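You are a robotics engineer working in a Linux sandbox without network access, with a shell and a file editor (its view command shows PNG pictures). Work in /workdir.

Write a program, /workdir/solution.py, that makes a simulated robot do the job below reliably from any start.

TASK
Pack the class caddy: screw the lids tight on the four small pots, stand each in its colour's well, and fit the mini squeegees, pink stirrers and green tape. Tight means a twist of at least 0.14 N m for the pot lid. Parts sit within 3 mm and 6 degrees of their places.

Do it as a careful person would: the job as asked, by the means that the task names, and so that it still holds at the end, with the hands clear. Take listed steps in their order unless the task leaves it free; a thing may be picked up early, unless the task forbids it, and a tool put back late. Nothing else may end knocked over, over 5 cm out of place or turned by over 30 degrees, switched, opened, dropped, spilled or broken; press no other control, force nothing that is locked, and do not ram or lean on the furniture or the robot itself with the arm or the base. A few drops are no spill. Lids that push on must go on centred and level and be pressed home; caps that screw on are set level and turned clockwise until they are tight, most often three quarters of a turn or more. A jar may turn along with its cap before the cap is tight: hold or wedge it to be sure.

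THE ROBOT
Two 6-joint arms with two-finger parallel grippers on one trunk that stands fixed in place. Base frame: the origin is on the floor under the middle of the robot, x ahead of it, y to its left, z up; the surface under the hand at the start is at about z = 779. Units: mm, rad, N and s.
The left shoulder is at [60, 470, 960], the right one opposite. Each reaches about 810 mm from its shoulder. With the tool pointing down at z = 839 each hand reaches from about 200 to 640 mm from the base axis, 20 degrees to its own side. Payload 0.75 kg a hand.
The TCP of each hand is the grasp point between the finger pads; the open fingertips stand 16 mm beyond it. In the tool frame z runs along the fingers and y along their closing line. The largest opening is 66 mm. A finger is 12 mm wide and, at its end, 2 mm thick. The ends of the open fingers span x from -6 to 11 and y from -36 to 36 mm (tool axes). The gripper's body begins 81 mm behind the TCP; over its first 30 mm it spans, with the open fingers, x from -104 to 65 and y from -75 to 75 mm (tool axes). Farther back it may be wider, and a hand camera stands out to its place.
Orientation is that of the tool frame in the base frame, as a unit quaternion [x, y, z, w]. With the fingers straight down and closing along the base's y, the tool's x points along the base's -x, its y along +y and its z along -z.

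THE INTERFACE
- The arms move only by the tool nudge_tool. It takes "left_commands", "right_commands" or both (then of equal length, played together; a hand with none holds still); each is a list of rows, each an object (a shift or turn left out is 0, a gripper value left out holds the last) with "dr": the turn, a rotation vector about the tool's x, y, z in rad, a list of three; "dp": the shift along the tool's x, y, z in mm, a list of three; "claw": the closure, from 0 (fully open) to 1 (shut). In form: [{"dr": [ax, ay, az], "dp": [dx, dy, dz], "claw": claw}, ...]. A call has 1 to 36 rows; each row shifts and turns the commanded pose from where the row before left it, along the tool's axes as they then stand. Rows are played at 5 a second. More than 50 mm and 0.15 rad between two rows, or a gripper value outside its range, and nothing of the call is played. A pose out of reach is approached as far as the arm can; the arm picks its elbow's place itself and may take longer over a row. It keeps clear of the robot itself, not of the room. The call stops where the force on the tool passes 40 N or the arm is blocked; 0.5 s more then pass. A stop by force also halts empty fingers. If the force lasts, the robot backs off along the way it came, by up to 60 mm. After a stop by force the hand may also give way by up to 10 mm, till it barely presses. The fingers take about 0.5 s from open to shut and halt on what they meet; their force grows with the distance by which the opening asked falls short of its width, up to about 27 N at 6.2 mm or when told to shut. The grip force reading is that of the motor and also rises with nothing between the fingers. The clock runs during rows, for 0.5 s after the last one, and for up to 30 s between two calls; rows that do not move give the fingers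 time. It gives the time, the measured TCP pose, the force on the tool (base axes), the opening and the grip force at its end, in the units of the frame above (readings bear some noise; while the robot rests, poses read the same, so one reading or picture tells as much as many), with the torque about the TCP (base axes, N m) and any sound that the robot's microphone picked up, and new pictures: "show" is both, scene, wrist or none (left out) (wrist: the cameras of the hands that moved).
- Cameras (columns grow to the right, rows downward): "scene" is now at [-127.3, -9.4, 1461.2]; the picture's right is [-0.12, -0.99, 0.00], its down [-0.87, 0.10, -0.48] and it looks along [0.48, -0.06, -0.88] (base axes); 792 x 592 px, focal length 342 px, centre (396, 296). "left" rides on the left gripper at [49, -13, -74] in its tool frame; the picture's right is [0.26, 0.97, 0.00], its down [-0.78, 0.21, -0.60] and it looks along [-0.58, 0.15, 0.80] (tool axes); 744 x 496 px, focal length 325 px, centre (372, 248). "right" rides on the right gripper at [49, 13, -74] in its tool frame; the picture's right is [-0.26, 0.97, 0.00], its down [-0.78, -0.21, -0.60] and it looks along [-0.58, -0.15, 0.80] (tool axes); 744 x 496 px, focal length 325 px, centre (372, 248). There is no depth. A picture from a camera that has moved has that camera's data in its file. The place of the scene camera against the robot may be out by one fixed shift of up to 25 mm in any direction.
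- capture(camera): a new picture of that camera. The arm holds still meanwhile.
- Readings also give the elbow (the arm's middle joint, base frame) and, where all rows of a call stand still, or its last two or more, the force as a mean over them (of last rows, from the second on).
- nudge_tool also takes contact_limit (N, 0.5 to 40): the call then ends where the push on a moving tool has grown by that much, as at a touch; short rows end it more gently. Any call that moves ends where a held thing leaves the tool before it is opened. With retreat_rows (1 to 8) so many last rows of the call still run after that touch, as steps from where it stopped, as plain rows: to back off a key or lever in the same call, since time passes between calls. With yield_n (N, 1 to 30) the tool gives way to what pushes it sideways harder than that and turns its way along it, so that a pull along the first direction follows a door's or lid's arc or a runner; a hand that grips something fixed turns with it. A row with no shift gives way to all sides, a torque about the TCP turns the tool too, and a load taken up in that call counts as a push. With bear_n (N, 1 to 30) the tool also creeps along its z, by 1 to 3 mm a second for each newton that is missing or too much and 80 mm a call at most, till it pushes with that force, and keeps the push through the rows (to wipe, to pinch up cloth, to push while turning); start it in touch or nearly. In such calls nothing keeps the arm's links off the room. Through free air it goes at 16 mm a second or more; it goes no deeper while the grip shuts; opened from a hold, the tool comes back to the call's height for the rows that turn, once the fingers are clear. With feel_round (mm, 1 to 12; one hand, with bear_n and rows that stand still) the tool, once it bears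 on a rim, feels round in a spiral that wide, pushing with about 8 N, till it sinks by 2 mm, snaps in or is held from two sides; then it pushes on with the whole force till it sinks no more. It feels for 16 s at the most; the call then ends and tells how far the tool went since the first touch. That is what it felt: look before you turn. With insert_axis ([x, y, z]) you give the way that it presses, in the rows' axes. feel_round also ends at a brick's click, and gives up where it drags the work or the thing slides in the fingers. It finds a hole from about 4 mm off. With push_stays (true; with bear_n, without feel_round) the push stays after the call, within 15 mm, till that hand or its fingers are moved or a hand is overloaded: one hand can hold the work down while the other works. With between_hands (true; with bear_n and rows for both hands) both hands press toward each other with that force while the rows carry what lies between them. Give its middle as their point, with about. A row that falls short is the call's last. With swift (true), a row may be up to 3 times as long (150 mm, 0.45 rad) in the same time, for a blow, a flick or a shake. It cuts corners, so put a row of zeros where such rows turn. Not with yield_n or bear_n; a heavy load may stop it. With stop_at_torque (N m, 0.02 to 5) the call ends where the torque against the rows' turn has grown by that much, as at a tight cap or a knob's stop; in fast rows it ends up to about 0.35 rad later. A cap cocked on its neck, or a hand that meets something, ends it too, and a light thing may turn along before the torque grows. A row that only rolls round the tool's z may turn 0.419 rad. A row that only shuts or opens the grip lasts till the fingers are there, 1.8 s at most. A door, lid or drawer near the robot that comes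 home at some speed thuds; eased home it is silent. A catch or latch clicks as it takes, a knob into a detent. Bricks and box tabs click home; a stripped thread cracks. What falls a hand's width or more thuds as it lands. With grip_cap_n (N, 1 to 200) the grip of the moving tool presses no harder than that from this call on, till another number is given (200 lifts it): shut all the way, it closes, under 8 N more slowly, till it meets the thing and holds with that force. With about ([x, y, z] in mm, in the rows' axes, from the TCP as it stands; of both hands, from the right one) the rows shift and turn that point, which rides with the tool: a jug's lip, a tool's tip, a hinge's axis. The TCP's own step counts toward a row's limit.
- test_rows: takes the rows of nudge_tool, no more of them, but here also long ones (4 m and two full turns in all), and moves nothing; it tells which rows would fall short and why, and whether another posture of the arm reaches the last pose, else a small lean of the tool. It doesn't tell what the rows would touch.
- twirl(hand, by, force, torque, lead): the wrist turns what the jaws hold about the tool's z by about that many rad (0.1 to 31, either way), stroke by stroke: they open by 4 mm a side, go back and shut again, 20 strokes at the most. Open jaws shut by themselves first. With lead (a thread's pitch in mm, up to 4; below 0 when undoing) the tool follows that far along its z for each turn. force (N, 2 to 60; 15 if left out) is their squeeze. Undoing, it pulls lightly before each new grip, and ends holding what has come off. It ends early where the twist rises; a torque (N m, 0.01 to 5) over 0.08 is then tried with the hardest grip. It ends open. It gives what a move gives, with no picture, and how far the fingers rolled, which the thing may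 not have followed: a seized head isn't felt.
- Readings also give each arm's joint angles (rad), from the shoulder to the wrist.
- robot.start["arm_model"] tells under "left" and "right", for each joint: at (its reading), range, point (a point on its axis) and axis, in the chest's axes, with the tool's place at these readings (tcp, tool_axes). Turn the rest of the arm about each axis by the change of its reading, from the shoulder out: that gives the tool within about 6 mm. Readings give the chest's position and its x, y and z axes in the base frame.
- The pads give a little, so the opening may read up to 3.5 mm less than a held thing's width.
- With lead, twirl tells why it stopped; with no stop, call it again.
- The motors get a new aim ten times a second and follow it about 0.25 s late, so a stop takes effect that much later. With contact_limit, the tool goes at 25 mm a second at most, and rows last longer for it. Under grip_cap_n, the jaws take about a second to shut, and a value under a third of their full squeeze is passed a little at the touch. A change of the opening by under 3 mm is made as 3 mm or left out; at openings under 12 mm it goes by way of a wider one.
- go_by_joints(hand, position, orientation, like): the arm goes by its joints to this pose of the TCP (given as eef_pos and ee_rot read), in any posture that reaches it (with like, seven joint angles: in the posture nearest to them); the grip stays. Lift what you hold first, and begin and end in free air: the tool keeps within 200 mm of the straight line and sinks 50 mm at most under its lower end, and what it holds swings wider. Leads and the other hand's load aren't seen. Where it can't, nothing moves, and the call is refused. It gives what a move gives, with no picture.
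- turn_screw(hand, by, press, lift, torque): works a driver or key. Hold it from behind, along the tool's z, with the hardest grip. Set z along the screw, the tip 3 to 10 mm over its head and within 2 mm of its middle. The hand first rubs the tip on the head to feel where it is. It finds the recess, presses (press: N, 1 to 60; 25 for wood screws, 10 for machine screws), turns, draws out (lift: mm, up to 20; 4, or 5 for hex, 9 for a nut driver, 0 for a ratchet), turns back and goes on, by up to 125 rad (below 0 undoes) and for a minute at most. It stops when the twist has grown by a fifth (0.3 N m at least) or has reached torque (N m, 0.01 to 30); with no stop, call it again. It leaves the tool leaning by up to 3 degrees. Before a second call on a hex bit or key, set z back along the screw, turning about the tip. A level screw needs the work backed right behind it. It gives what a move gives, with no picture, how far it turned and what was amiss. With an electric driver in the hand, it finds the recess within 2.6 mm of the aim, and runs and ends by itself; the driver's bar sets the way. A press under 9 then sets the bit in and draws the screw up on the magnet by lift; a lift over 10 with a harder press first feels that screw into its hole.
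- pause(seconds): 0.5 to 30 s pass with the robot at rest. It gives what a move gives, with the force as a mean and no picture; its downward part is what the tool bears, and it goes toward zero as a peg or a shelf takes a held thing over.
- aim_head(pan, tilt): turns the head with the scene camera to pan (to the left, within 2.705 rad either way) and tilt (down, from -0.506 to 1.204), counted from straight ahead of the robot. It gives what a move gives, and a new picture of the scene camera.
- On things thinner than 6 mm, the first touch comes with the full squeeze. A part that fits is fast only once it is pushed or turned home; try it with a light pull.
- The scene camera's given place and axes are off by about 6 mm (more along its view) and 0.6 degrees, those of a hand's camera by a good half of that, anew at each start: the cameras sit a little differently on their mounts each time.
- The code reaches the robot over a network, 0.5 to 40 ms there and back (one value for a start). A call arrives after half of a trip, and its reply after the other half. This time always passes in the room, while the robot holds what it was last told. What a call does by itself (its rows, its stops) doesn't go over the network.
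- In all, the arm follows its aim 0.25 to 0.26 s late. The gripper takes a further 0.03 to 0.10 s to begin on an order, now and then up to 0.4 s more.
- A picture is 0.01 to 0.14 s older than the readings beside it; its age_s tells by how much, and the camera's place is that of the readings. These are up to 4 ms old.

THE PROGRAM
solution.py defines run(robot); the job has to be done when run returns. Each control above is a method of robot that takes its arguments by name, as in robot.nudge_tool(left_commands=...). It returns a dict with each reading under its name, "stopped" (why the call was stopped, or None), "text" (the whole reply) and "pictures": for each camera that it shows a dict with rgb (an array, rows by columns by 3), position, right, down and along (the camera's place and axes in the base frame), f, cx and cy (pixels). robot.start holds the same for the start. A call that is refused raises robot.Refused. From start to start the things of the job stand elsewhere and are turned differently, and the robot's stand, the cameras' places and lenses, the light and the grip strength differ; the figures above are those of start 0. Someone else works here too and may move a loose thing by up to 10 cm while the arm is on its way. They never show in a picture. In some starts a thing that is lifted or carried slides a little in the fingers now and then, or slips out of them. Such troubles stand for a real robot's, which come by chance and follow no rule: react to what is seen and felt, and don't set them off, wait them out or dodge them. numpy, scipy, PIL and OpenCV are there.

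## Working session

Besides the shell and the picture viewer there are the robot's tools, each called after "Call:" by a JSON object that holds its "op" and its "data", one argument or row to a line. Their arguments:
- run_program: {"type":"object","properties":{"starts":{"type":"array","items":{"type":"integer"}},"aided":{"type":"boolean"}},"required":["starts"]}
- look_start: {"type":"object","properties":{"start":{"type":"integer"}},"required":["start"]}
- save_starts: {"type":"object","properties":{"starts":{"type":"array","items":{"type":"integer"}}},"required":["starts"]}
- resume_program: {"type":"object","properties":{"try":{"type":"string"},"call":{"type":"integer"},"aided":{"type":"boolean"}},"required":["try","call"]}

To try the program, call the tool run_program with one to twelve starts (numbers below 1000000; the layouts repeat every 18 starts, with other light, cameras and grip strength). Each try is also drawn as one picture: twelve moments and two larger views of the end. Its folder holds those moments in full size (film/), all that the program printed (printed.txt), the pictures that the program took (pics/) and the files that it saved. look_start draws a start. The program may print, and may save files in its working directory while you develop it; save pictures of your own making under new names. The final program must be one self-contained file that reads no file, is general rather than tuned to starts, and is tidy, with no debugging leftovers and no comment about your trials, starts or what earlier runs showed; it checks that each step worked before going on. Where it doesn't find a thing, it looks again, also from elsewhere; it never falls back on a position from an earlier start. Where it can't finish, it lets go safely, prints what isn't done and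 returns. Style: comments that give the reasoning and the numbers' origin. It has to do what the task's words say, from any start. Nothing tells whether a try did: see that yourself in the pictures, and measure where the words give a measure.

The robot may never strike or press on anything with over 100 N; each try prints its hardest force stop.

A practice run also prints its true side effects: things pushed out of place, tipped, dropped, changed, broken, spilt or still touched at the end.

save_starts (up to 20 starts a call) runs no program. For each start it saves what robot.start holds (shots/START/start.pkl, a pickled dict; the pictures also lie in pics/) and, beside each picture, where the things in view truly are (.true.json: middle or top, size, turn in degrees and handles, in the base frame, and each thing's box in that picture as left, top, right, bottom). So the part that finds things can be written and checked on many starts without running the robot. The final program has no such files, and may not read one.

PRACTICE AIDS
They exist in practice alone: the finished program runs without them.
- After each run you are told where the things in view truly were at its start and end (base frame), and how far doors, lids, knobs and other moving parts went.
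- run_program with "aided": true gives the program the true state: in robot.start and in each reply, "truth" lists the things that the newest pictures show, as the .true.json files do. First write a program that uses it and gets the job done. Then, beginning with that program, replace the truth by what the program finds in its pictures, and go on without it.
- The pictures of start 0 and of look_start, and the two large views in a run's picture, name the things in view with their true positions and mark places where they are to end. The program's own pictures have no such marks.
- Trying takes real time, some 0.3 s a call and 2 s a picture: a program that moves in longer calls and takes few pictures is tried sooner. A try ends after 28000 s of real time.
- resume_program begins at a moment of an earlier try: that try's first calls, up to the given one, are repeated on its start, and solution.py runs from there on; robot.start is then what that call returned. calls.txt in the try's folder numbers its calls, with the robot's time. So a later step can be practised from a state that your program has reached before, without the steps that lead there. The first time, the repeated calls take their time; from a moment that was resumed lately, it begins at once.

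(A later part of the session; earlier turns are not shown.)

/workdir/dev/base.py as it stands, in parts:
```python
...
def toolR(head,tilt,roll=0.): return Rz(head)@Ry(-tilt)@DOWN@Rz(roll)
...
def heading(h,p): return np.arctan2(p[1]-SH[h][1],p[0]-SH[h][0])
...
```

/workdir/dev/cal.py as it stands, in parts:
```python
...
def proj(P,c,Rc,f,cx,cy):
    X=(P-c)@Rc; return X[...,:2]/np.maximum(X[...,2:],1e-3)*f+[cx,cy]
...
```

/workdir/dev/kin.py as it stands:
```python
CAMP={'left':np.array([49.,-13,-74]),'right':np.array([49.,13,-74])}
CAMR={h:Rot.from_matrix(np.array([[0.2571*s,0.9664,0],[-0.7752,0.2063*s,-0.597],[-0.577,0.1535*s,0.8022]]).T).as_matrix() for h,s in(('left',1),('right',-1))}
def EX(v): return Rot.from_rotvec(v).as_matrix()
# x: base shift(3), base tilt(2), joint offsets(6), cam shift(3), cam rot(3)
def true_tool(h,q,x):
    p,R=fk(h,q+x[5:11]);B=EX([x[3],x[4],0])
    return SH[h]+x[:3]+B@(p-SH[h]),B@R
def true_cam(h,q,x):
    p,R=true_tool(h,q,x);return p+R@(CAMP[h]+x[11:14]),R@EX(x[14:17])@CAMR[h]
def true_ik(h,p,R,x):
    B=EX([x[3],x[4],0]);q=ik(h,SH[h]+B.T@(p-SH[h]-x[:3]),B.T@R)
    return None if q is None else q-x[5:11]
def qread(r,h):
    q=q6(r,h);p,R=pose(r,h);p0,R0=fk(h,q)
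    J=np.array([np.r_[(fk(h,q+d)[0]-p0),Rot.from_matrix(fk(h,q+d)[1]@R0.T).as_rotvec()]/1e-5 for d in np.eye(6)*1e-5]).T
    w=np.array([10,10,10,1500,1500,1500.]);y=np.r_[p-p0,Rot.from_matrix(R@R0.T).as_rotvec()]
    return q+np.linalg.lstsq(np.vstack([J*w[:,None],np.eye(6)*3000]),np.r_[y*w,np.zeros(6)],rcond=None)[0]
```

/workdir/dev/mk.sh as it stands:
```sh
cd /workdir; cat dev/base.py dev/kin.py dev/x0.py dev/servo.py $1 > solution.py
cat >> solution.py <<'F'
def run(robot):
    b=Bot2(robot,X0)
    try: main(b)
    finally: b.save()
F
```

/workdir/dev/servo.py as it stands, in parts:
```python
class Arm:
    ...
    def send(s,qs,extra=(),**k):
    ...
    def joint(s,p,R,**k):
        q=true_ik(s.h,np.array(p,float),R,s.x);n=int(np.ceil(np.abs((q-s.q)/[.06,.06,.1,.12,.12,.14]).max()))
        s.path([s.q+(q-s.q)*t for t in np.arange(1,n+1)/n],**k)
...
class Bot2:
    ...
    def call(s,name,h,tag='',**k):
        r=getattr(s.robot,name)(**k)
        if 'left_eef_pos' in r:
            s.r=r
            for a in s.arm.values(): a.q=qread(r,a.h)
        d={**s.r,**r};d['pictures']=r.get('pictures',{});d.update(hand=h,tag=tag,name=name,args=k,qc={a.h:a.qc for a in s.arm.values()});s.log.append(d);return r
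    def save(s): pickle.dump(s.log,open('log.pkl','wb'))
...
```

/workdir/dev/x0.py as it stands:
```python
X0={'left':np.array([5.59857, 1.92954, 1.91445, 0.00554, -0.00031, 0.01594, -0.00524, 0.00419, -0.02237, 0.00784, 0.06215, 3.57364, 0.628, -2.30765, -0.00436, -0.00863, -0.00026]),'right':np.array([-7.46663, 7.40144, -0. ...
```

Call:
{"op": "run_program", "data": {
  "starts": [0]
}}

```text
start 0: the program ran to its end; ended at 139 s after 107 calls; force stops 0; side effects: none; picture: runs/006_start0/film.png
truly, at the start (base frame, mm): class caddy middle [438.0, 44.0, 800.0], turned -97.0 degrees; red paste pot middle [280.0, 167.0, 797.0], turned 171.0 degrees; yellow paste pot middle [415.0, 285.0, 797.0], turned -96.0 degrees; white paste pot middle [312.0, 288.0, 797.0], turned -155.0 degrees; blue paste pot middle [489.0, 253.0, 797.0], turned -1.0 degrees; mini squeegee middle [400.0, -193.0, 810.0], turned -100.0 degrees; paddle stirrer middle [390.0, -249.0, 826.0], turned -100.0 degrees; mini squeegee middle [449.0, -202.0, 810.0], turned -100.0 degrees; paddle stirrer middle [439.0, -258.0, 826.0], turned -100.0 degrees; green tape roll middle [266.0, -225.0, 786.0], turned -122.0 degrees; pot lid middle [281.0, 90.0, 785.0], turned -164.0 degrees; pot lid middle [219.0, -5.0, 785.0], turned -126.0 degrees; pot lid middle [235.0, 234.0, 785.0], turned 173.0 degrees; pot lid middle [279.0, -95.0, 785.0], turned -61.0 degrees; drying block middle [421.0, -221.0, 793.0], turned -100.0 degrees; backing sheet middle [672.0, 110.0, 779.0], its own corners [[522.0, 340.0, 779.0], [522.0, -120.0, 779.0], [822.0, -120.0, 779.0], [822.0, 340.0, 779.0]], 100% lying open
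truly, at the end (base frame, mm): class caddy middle [438.0, 44.0, 800.0], turned -97.0 degrees; red paste pot middle [280.0, 167.0, 797.0], turned 171.0 degrees; yellow paste pot middle [415.0, 285.0, 797.0], turned -96.0 degrees; white paste pot middle [312.0, 288.0, 797.0], turned -155.0 degrees; blue paste pot middle [489.0, 253.0, 797.0], turned -1.0 degrees; mini squeegee middle [395.0, -196.0, 810.0], turned -98.0 degrees; paddle stirrer middle [386.0, -252.0, 827.0], turned -98.0 degrees; mini squeegee middle [445.0, -203.0, 810.0], turned -98.0 degrees; paddle stirrer middle [437.0, -259.0, 826.0], turned -98.0 degrees; green tape roll middle [266.0, -225.0, 786.0], turned -122.0 degrees; pot lid middle [281.0, 90.0, 785.0], turned -164.0 degrees; pot lid middle [219.0, -5.0, 785.0], turned -126.0 degrees; pot lid middle [235.0, 234.0, 785.0], turned 173.0 degrees; pot lid middle [279.0, -95.0, 785.0], turned -61.0 degrees; drying block middle [417.0, -223.0, 793.0], turned -98.0 degrees; backing sheet middle [672.0, 110.0, 779.0], its own corners [[522.0, 340.0, 779.0], [522.0, -120.0, 779.0], [822.0, -120.0, 779.0], [822.0, 340.0, 779.0]], 100% lying open
.  ] E [[4, -12, 1, -7, -7, 3], [3, 1, 16, -8, 6, 6]]
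   servo 2 [-1.36  1.36 -0.29] [0.45 0.58 0.01] E [[4, -14, 6, -7, -7, 3], [3, 1, 16, -7, -8, 6]]
   servo 3 [-1.18  1.11 -1.34] [ 0.38  0.46 -0.  ] E [[4, -18, 6, -7, -16, 3], [3, 1, 17, -5, -8, 6]]
   servo 4 [ 0.77 -0.01 -2.56] [-0.01 -0.18  0.  ] E [[4, -21, 6, -7, -7, 3], [3, 1, 14, -4, -8, 6]]
   servo 5 [-0.09  0.53 -2.57] [0.13 0.08 0.01] E [[4, -24, 3, -7, -7, 3], [3, 1, 14, -2, -4, 6]]
   servo 6 [ 0.06  0.26 -0.34] [ 0.14  0.09 -0.  ] E [[4, -26, 6, -7, -7, 3], [3, 1, 14, -1, -7, 6]]
66 66.0
50 50.1
36 36.0
20 20.1
8 8.1
0 0.0
66 65.7
   servo 0 [1.09 2.57 2.55] [-0.18 -0.56  0.11] E [[-1, -9, 10, -2, -14, 2], [-3, -10, 22, -3, -6, -3]]
   servo 1 [-0.35  0.57 -3.96] [-0.35 -0.05  0.06] E [[-4, -15, 10, -2, -9, -1], [-3, -10, 20, 2, -6, -3]]
   servo 2 [-0.49 -0.8  -1.47] [-0.36  0.36 -0.11] E [[-4, -20, 14, -2, -9, -3], [-3, -10, 20, 3, -14, -3]]
   servo 3 [-1.03 -1.37 -5.69] [-0.3   0.43  0.04] E [[-4, -25, 14, -2, -3, -1], [-3, -10, 9, 2, -14, -3]]
   servo 4 [-0.45 -0.95 -4.  ] [-0.2   0.34  0.03] E [[-4, -29, 9, -3, -3, -1], [-1, -10, 9, 2, -11, -1]]
   servo 5 [0.73 0.13 1.85] [ 0.4  -0.4   0.04] E [[-4, -22, 9, -4, -3, -1], [0, -10, 9, 2, -11, 0]]
   servo 6 [ 0.83 -0.22  1.35] [ 0.27 -0.5  -0.01] E [[-4, -22, 9, -2, -3, -1], [0, -2, 9, 2, -11, 1]]
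66 66.0
50 50.1
36 36.0
20 20.1
8 8.1
0 0.0
66 65.4
block [ 385.39 -200.6   924.12] [-1.48 -3.45  1.4 ]
block [ 347.82 -202.27  888.51] [-0.2   0.53  2.08]
block [ 358.47 -249.18  895.48] [-1.34 -0.4  -0.79]
block [ 389.89 -281.38  908.95] [-4.63 -2.02 -2.32]
block [ 426.6  -266.19  933.02] [0.41 1.65 1.25]
block [ 403.71 -173.92  920.04] [0.56 0.   0.4 ]
block [ 440.19 -179.7   933.02] [-0.1 -0.3 -0.2]
block [ 340.17 -203.94  860.66] [1.99 0.29 1.56]
tape [ 255.58 -223.23  831.78] [-0.53 -1.77  0.27]
tape [ 256.21 -245.38  837.64] [2.72 1.35 1.27]
tape [ 264.54 -235.47  831.78] [ 1.73  0.25 -1.63]
lid [268.58 -93.23 831.78] [ 0.55 -0.88  0.85]
lid [ 269.35 -120.04  835.4 ] [-1.41 -0.08 -1.32]
skip lid [ 251.26 -133.11  831.02]
pot [398.53 294.11 859.59] [ 2.17 -0.81  2.19]
pot [374.24 285.   847.37] [ 0.55 -1.57  0.24]
pot [395.74 263.78 855.53] [-5.62  2.31 -1.26]
pot [472.53 262.11 859.59] [-2.34 -3.66 -1.24]
pot [448.24 253.   847.37] [ 1.03  2.68 -2.67]
pot [298.96 301.57 859.59] [ 1.29 -0.27  1.93]
pot [274.46 303.87 847.37] [-2.12  0.11  0.74]
pot [268.38 181.8  859.59] [2.35 1.03 1.93]
pot [248.83 193.25 847.37] [ 2.31  1.81 -1.37]
```

```bash
cd /workdir && cat > dev/mont.py <<'E'
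import pickle,numpy as np,cv2,sys
run,tags,cols,sc=sys.argv[1],sys.argv[2].split(','),int(sys.argv[3]),float(sys.argv[4])
crop=eval(sys.argv[5]) if len(sys.argv)>5 else None
log=pickle.load(open(run+'/log.pkl','rb'))
T=[]
for i,r in enumerate(log):
    if r['tag'] in tags or str(i) in tags:
        for c,p in r['pictures'].items():
            im=p['rgb'][:496,:744]
            if crop: im=im[crop[1]:crop[3],crop[0]:crop[2]]
            t=cv2.resize(im,None,fx=sc,fy=sc,interpolation=cv2.INTER_AREA if sc<1 else cv2.INTER_CUBIC)[...,::-1].copy(); cv2.putText(t,f"{i} {r['tag']}",(5,t.shape[0]-5),0,0.5,(0,255,0),1); T.append(t)
while len(T)%cols: T.append(T[0]*0)
cv2.imwrite('/tmp/ov.png',np.vstack([np.hstack(T[i:i+cols]) for i in range(0,len(T),cols)]))
E
python3 dev/mont.py runs/006_start0 block 2 1; cp /tmp/ov.png /tmp/a.png;python3 dev/mont.py runs/006_start0 hand 2 1; cp /tmp/ov.png /tmp/b.png
```

```text
(no output)
```

View /tmp/a.png

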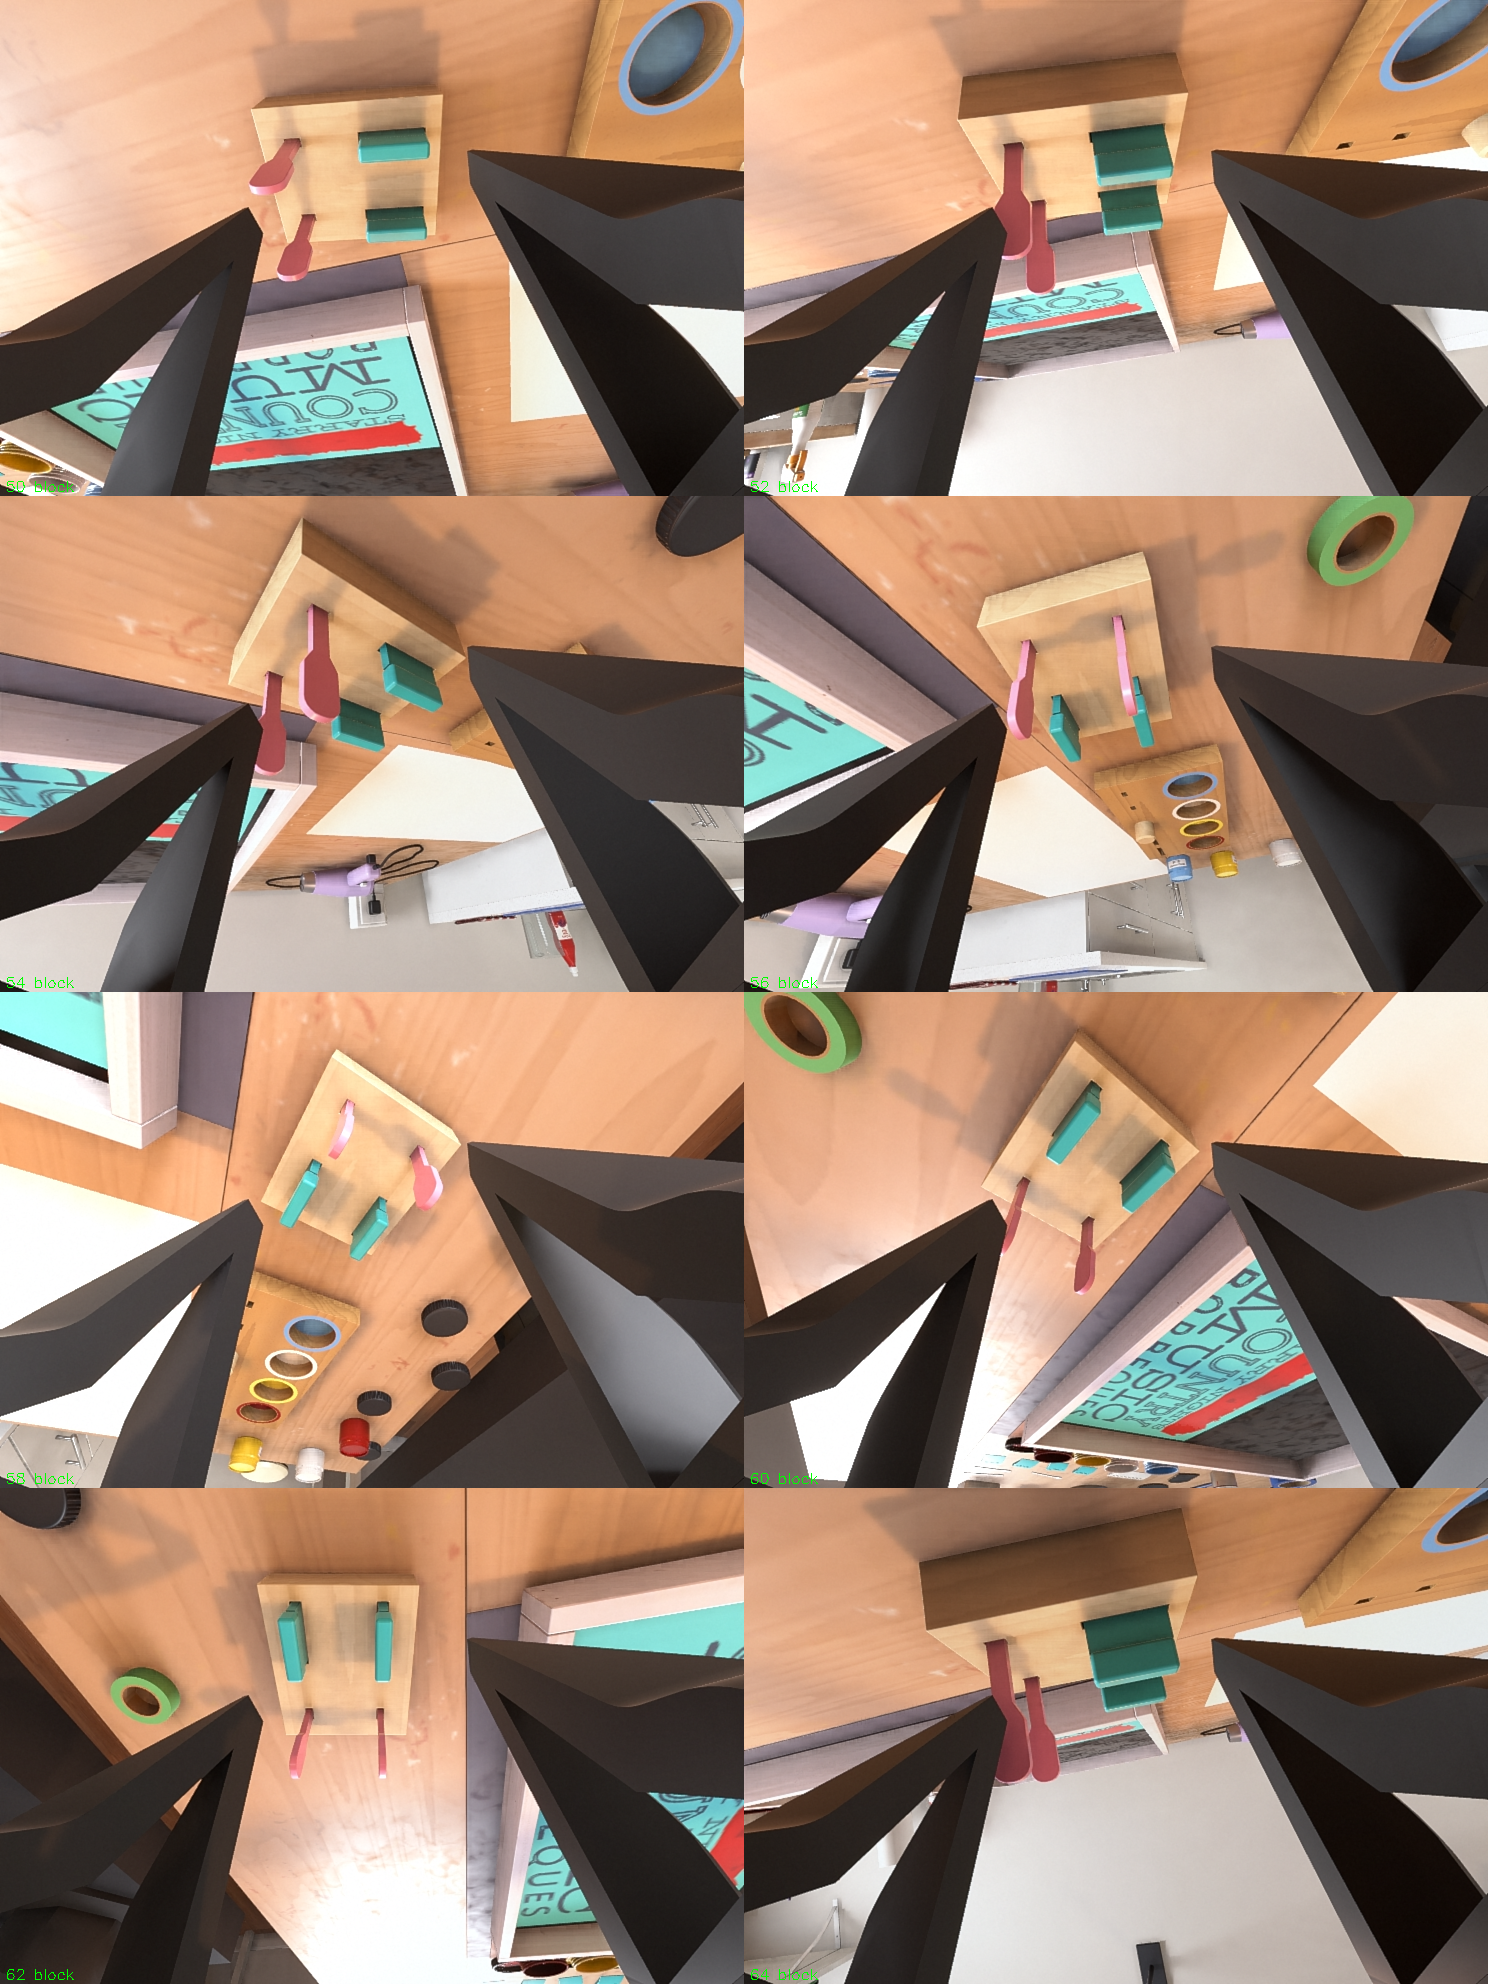

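View /tmp/b.png

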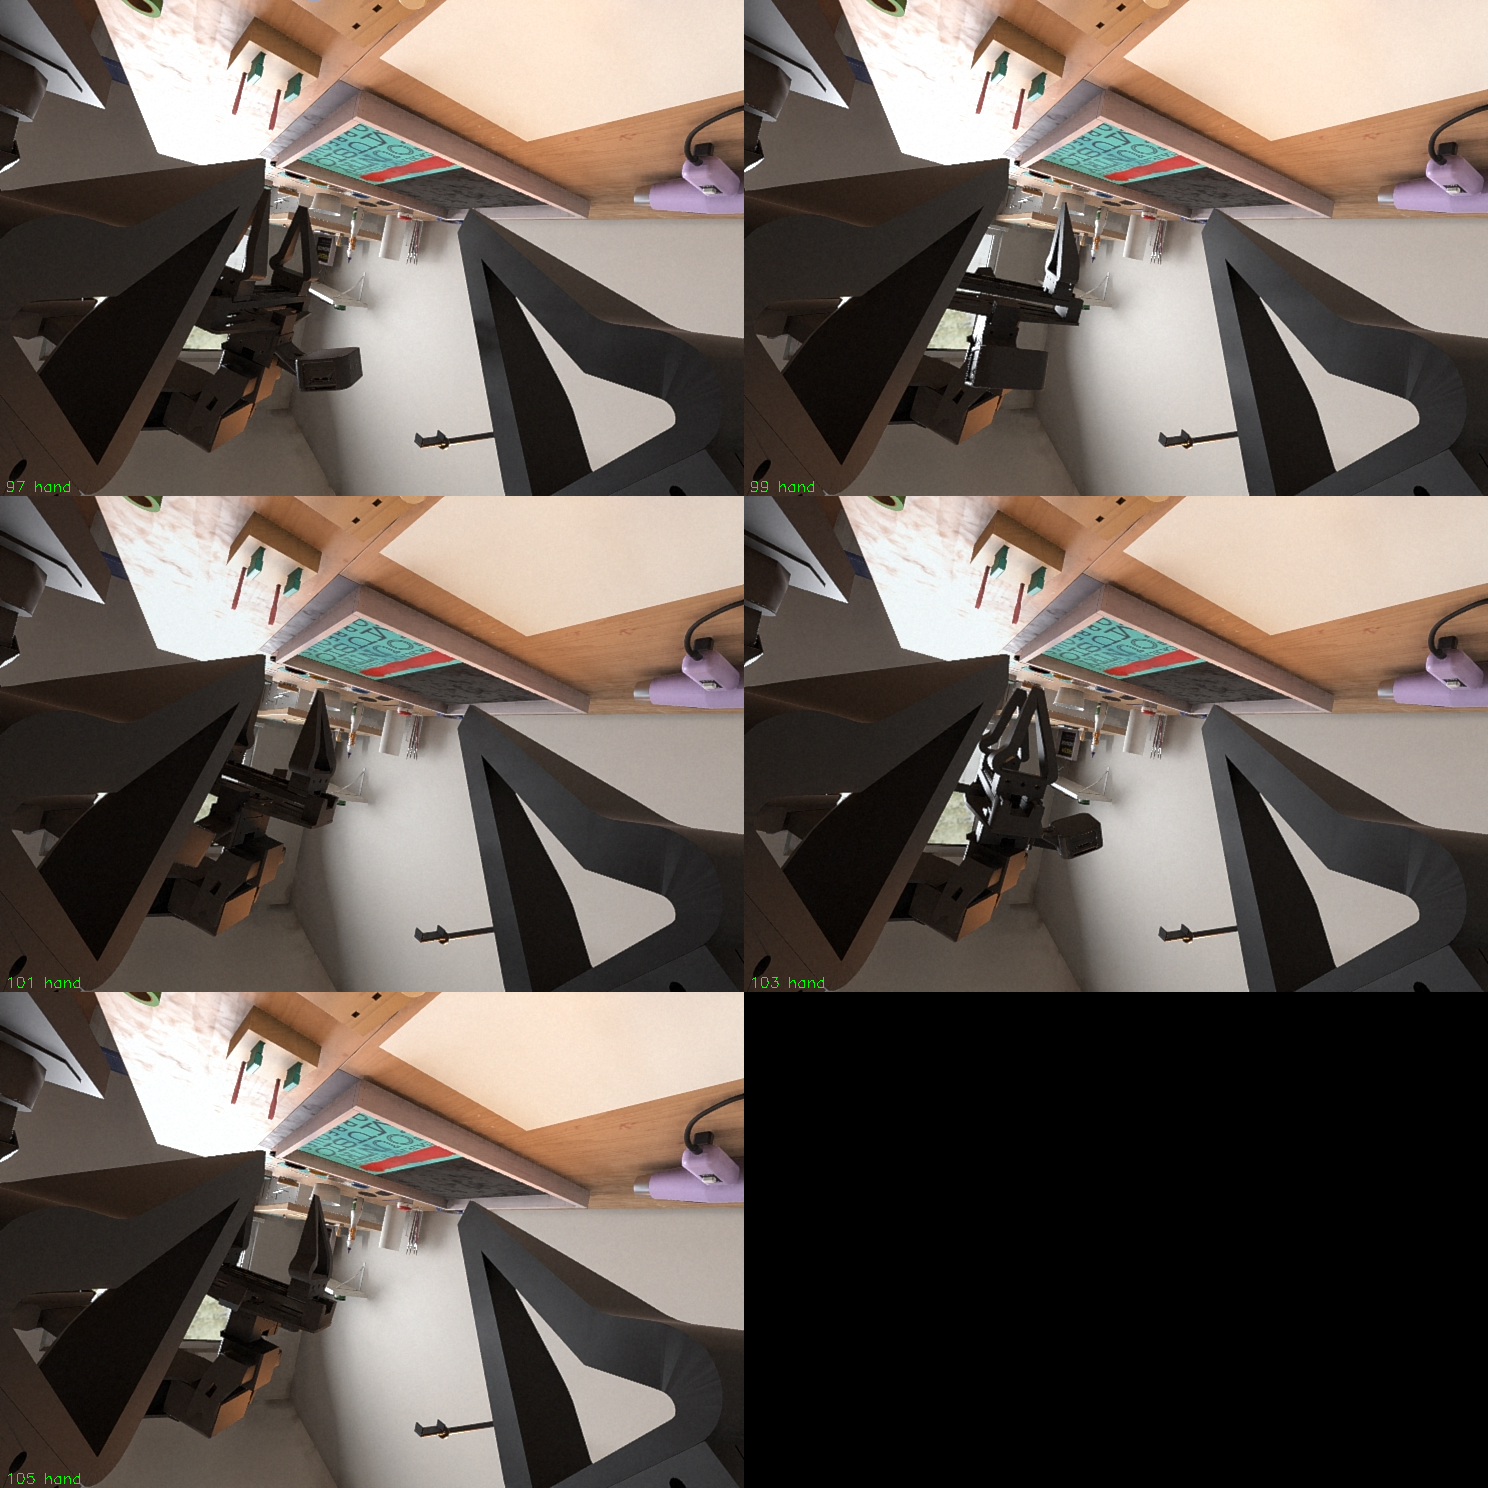

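```bash
cd /workdir && python3 dev/mont.py runs/006_start0 finger 3 0.66; cp /tmp/ov.png /tmp/a.png;python3 dev/mont.py runs/006_start0 tape,lid,pot 4 1.3 "(230,40,510,290)"; cp /tmp/ov.png /tmp/b.png
```

```text
(no output)
```

View /tmp/a.png

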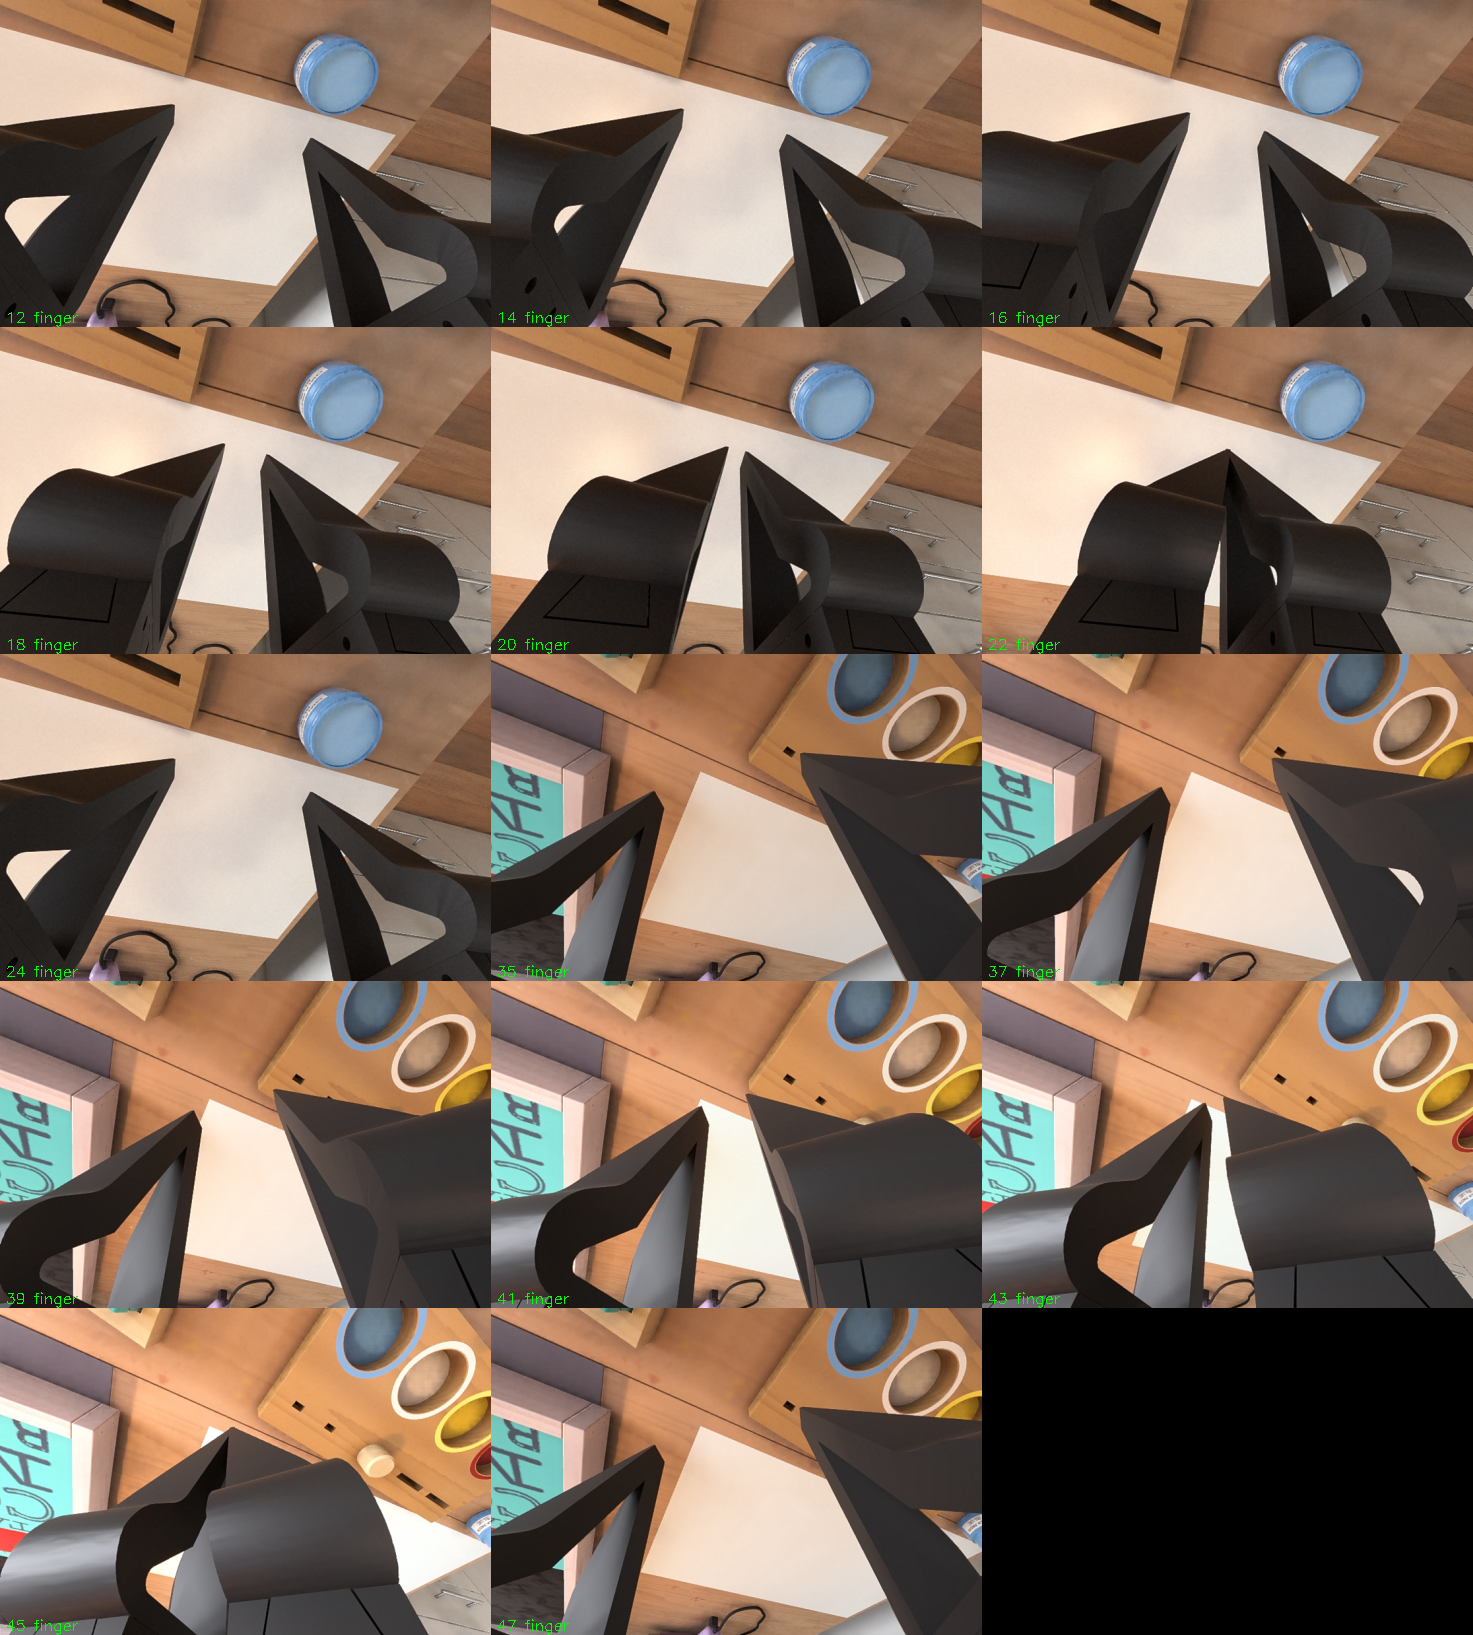

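View /tmp/b.png

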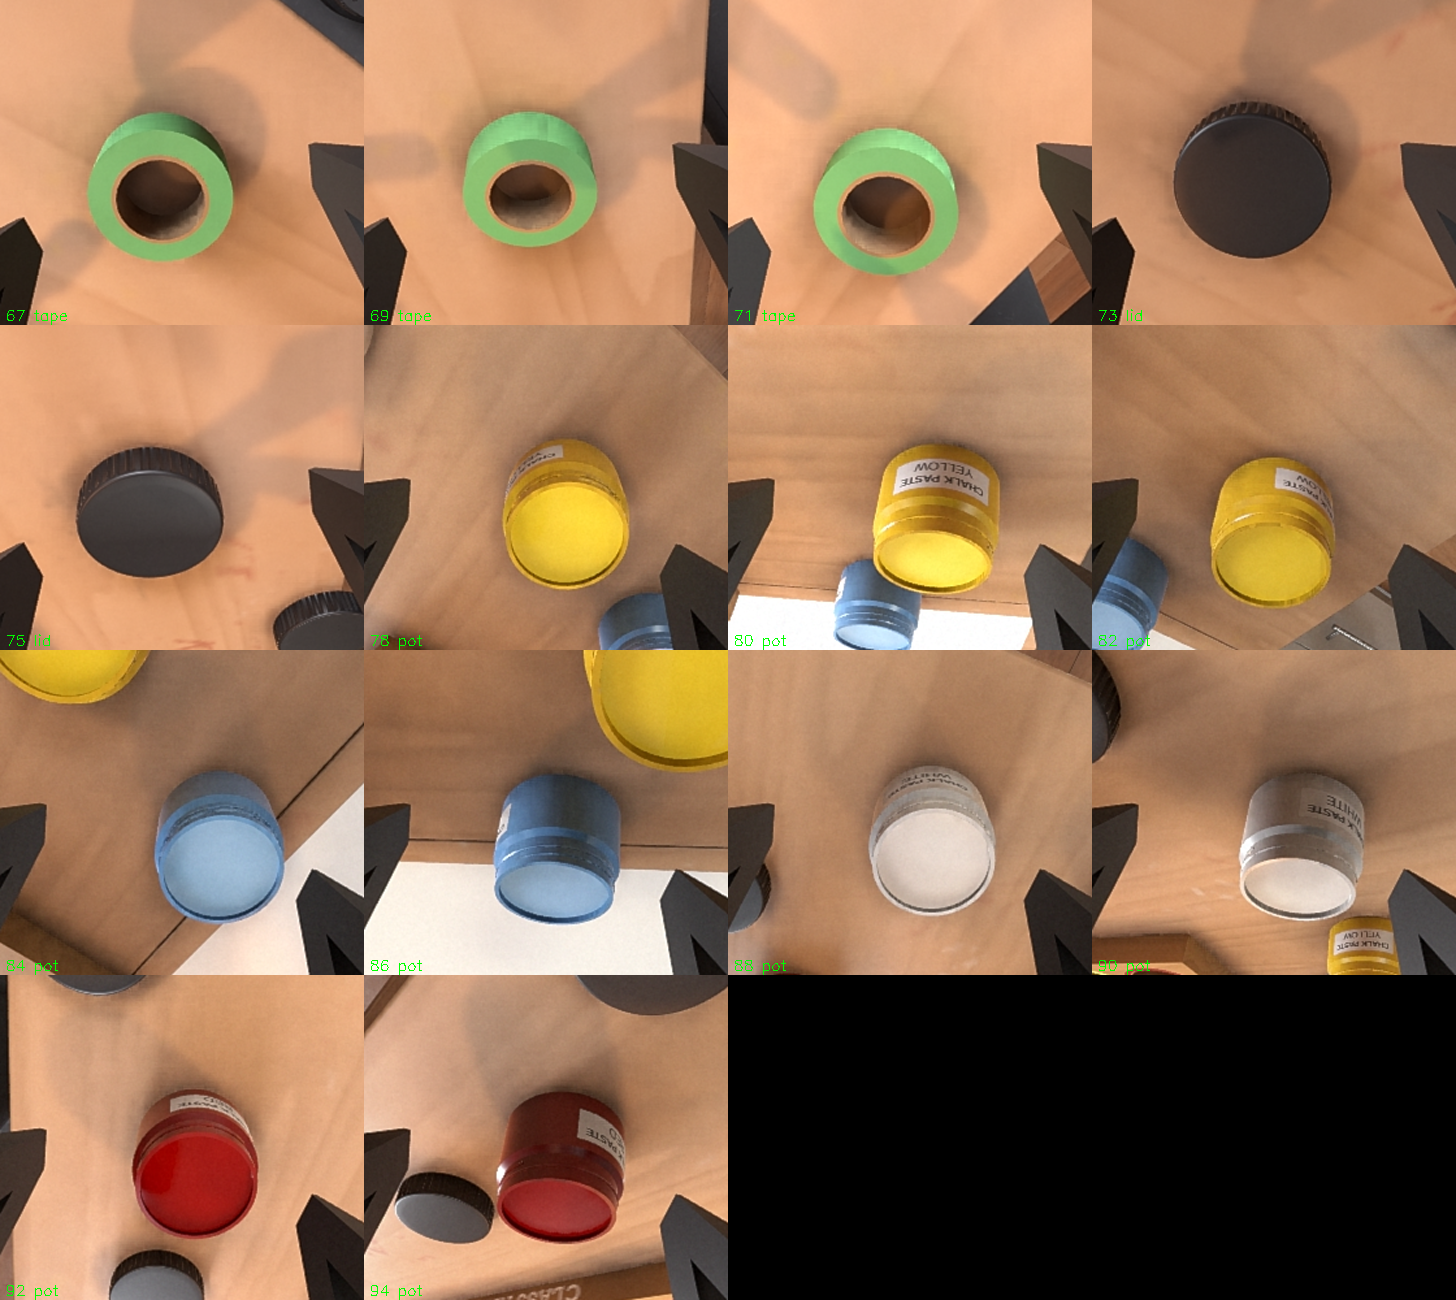

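```bash
cd /workdir && cat > dev/all.py <<'E'
for f in ('cal','kin','x0'): exec(open(f'/workdir/dev/{f}.py').read())
I0=(325.3,371.5,247.5)
def rectify(rgb,c,Rc,o,eu,ev,ur,vr,sc,grid=10):
    u,v=np.meshgrid(np.arange(*ur,1/sc),np.arange(*vr,1/sc))
    P=np.array(o,float)+u[...,None]*np.array(eu)+v[...,None]*np.array(ev)
    m=proj(P,c,Rc,*I0).astype(np.float32);im=cv2.remap(rgb,m[...,0],m[...,1],cv2.INTER_CUBIC)[...,::-1].copy()
    return im
def grid(im,ur,vr,sc,g=10):
    ov=im.copy()
    for u in range(int(np.ceil(ur[0]/g))*g,int(ur[1]),g):
        x=int(round((u-ur[0])*sc));ov[:,x]=(0,255,0) if u else (0,0,255);cv2.putText(ov,str(u),(x+2,12),0,0.4,(255,255,0),1)
    for v in range(int(np.ceil(vr[0]/g))*g,int(vr[1]),g):
        y=int(round((v-vr[0])*sc));ov[y]=(0,255,0) if v else (0,0,255);cv2.putText(ov,str(v),(2,y-2),0,0.4,(255,255,0),1)
    return cv2.addWeighted(im,0.45,ov,0.55,0)
E
cat > /tmp/g.py <<'E'
exec(open('/workdir/dev/all.py').read())
log=pickle.load(open('/workdir/runs/006_start0/log.pkl','rb'))
T=[]
for i,sg in((12,-1),(12,1),(35,-1),(35,1)):
    r=log[i];h=r['hand'];x=X0[h];c,Rc=CAMP[h]+x[11:14],EX(x[14:])@CAMR[h]
    rgb=(255*(r['pictures'][h]['rgb']/255.)**0.5).astype(np.uint8)
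    ur,vr=(-30,50),(-80,25)
    T.append(grid(rectify(rgb,c,Rc,[0,sg*r[h+'_width']/2,0],[1,0,0],[0,0,1],ur,vr,5),ur,vr,5))
cv2.imwrite('/tmp/a.png',np.hstack(T))
T=[]
for i in (50,52,54,64,58,62):
    r=log[i];c,Rc=true_cam('right',qread(r,'right'),X0['right']);a=np.radians(-98);eu=np.array([np.cos(a),np.sin(a),0]);ev=np.array([-np.sin(a),np.cos(a),0])
    if i in(50,58,62):
        ur,vr=(-60,60),(-55,55);T.append(grid(rectify(r['pictures']['right']['rgb'],c,Rc,[417,-223,808],eu,ev,ur,vr,4),ur,vr,4))
    else:
        ur,vr=(-60,60),(-100,10);T.append(grid(rectify(r['pictures']['right']['rgb'],c,Rc,np.array([417,-223,779])-ev*27,eu,[0,0,-1],ur,vr,4),ur,vr,4))
cv2.imwrite('/tmp/b.png',np.vstack([np.hstack(T[:3]),np.hstack(T[3:])]))
E
python3 /tmp/g.py
```

```text
(no output)
```

View /tmp/a.png

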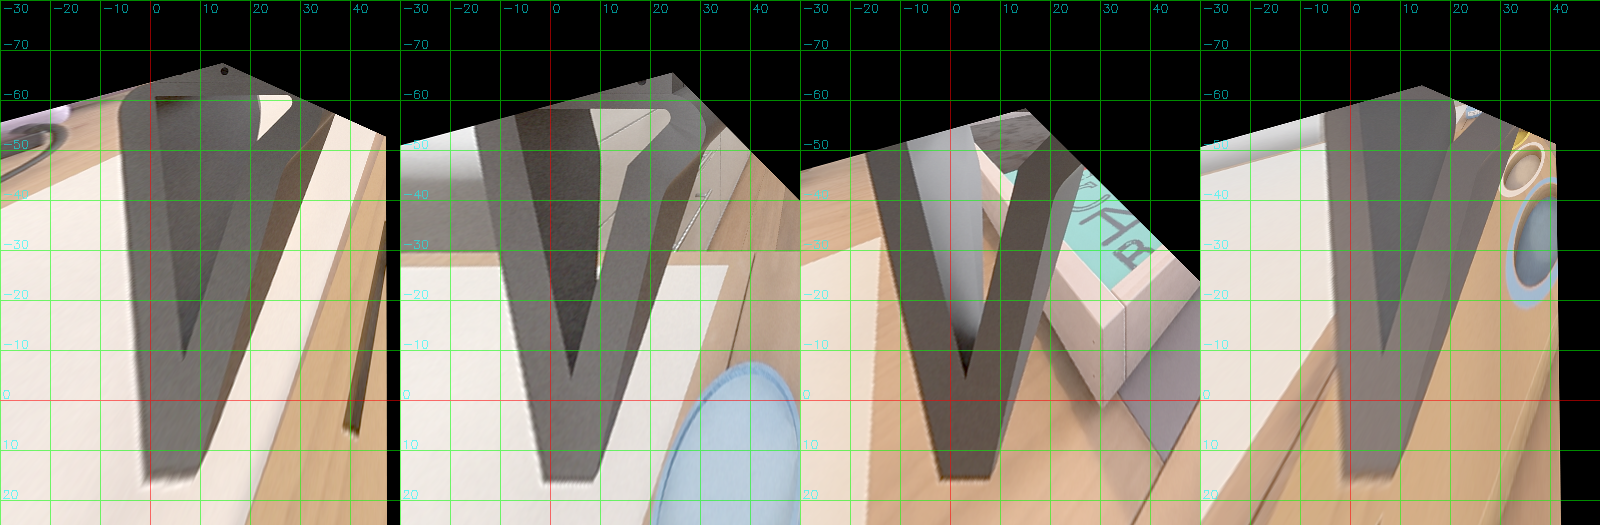

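View /tmp/b.png

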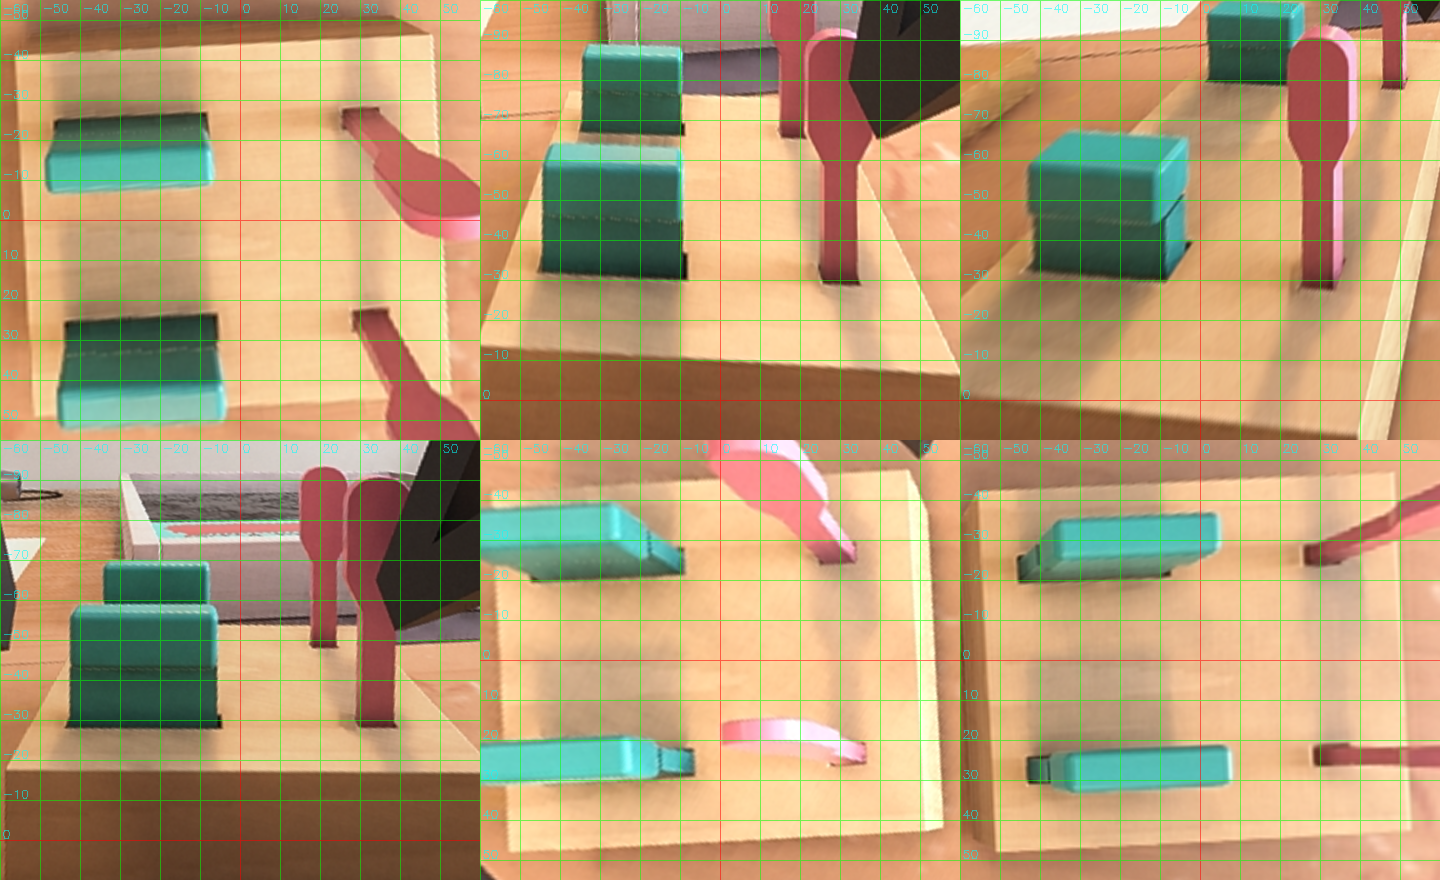

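```bash
cd /workdir && cat > /tmp/e2.py <<'E'
def main(b):
    L,R=b.arm['left'],b.arm['right']
    L.joint([330,400,1050],toolR(heading('left',[330,400]),0))
    R.joint([540,-60,930],toolR(0,0.7))
    q0=R.qc.copy()
    def rep(tag): print(tag,'cmd',np.round((R.qc-q0)*1000,1),'q',np.round((R.q-q0)*1000,1),'F',b.r['right_force'])
    rep('start')
    for k in range(2):
        b.call('pause','right',seconds=1.0);rep('pause')
    for j,st,n in((0,1.5,6),(1,3,10),(2,3,8),(3,4,5),(4,4,5),(5,4,5)):
        print('joint',j)
        for k in list(range(1,n+1))+list(range(n-1,-n-1,-1))+list(range(-n+1,1)):
            q=q0.copy();q[j]+=k*st/1000;R.send([q],extra=[{}]);rep('')
E
bash dev/mk.sh /tmp/e2.py
```

```text
(no output)
```

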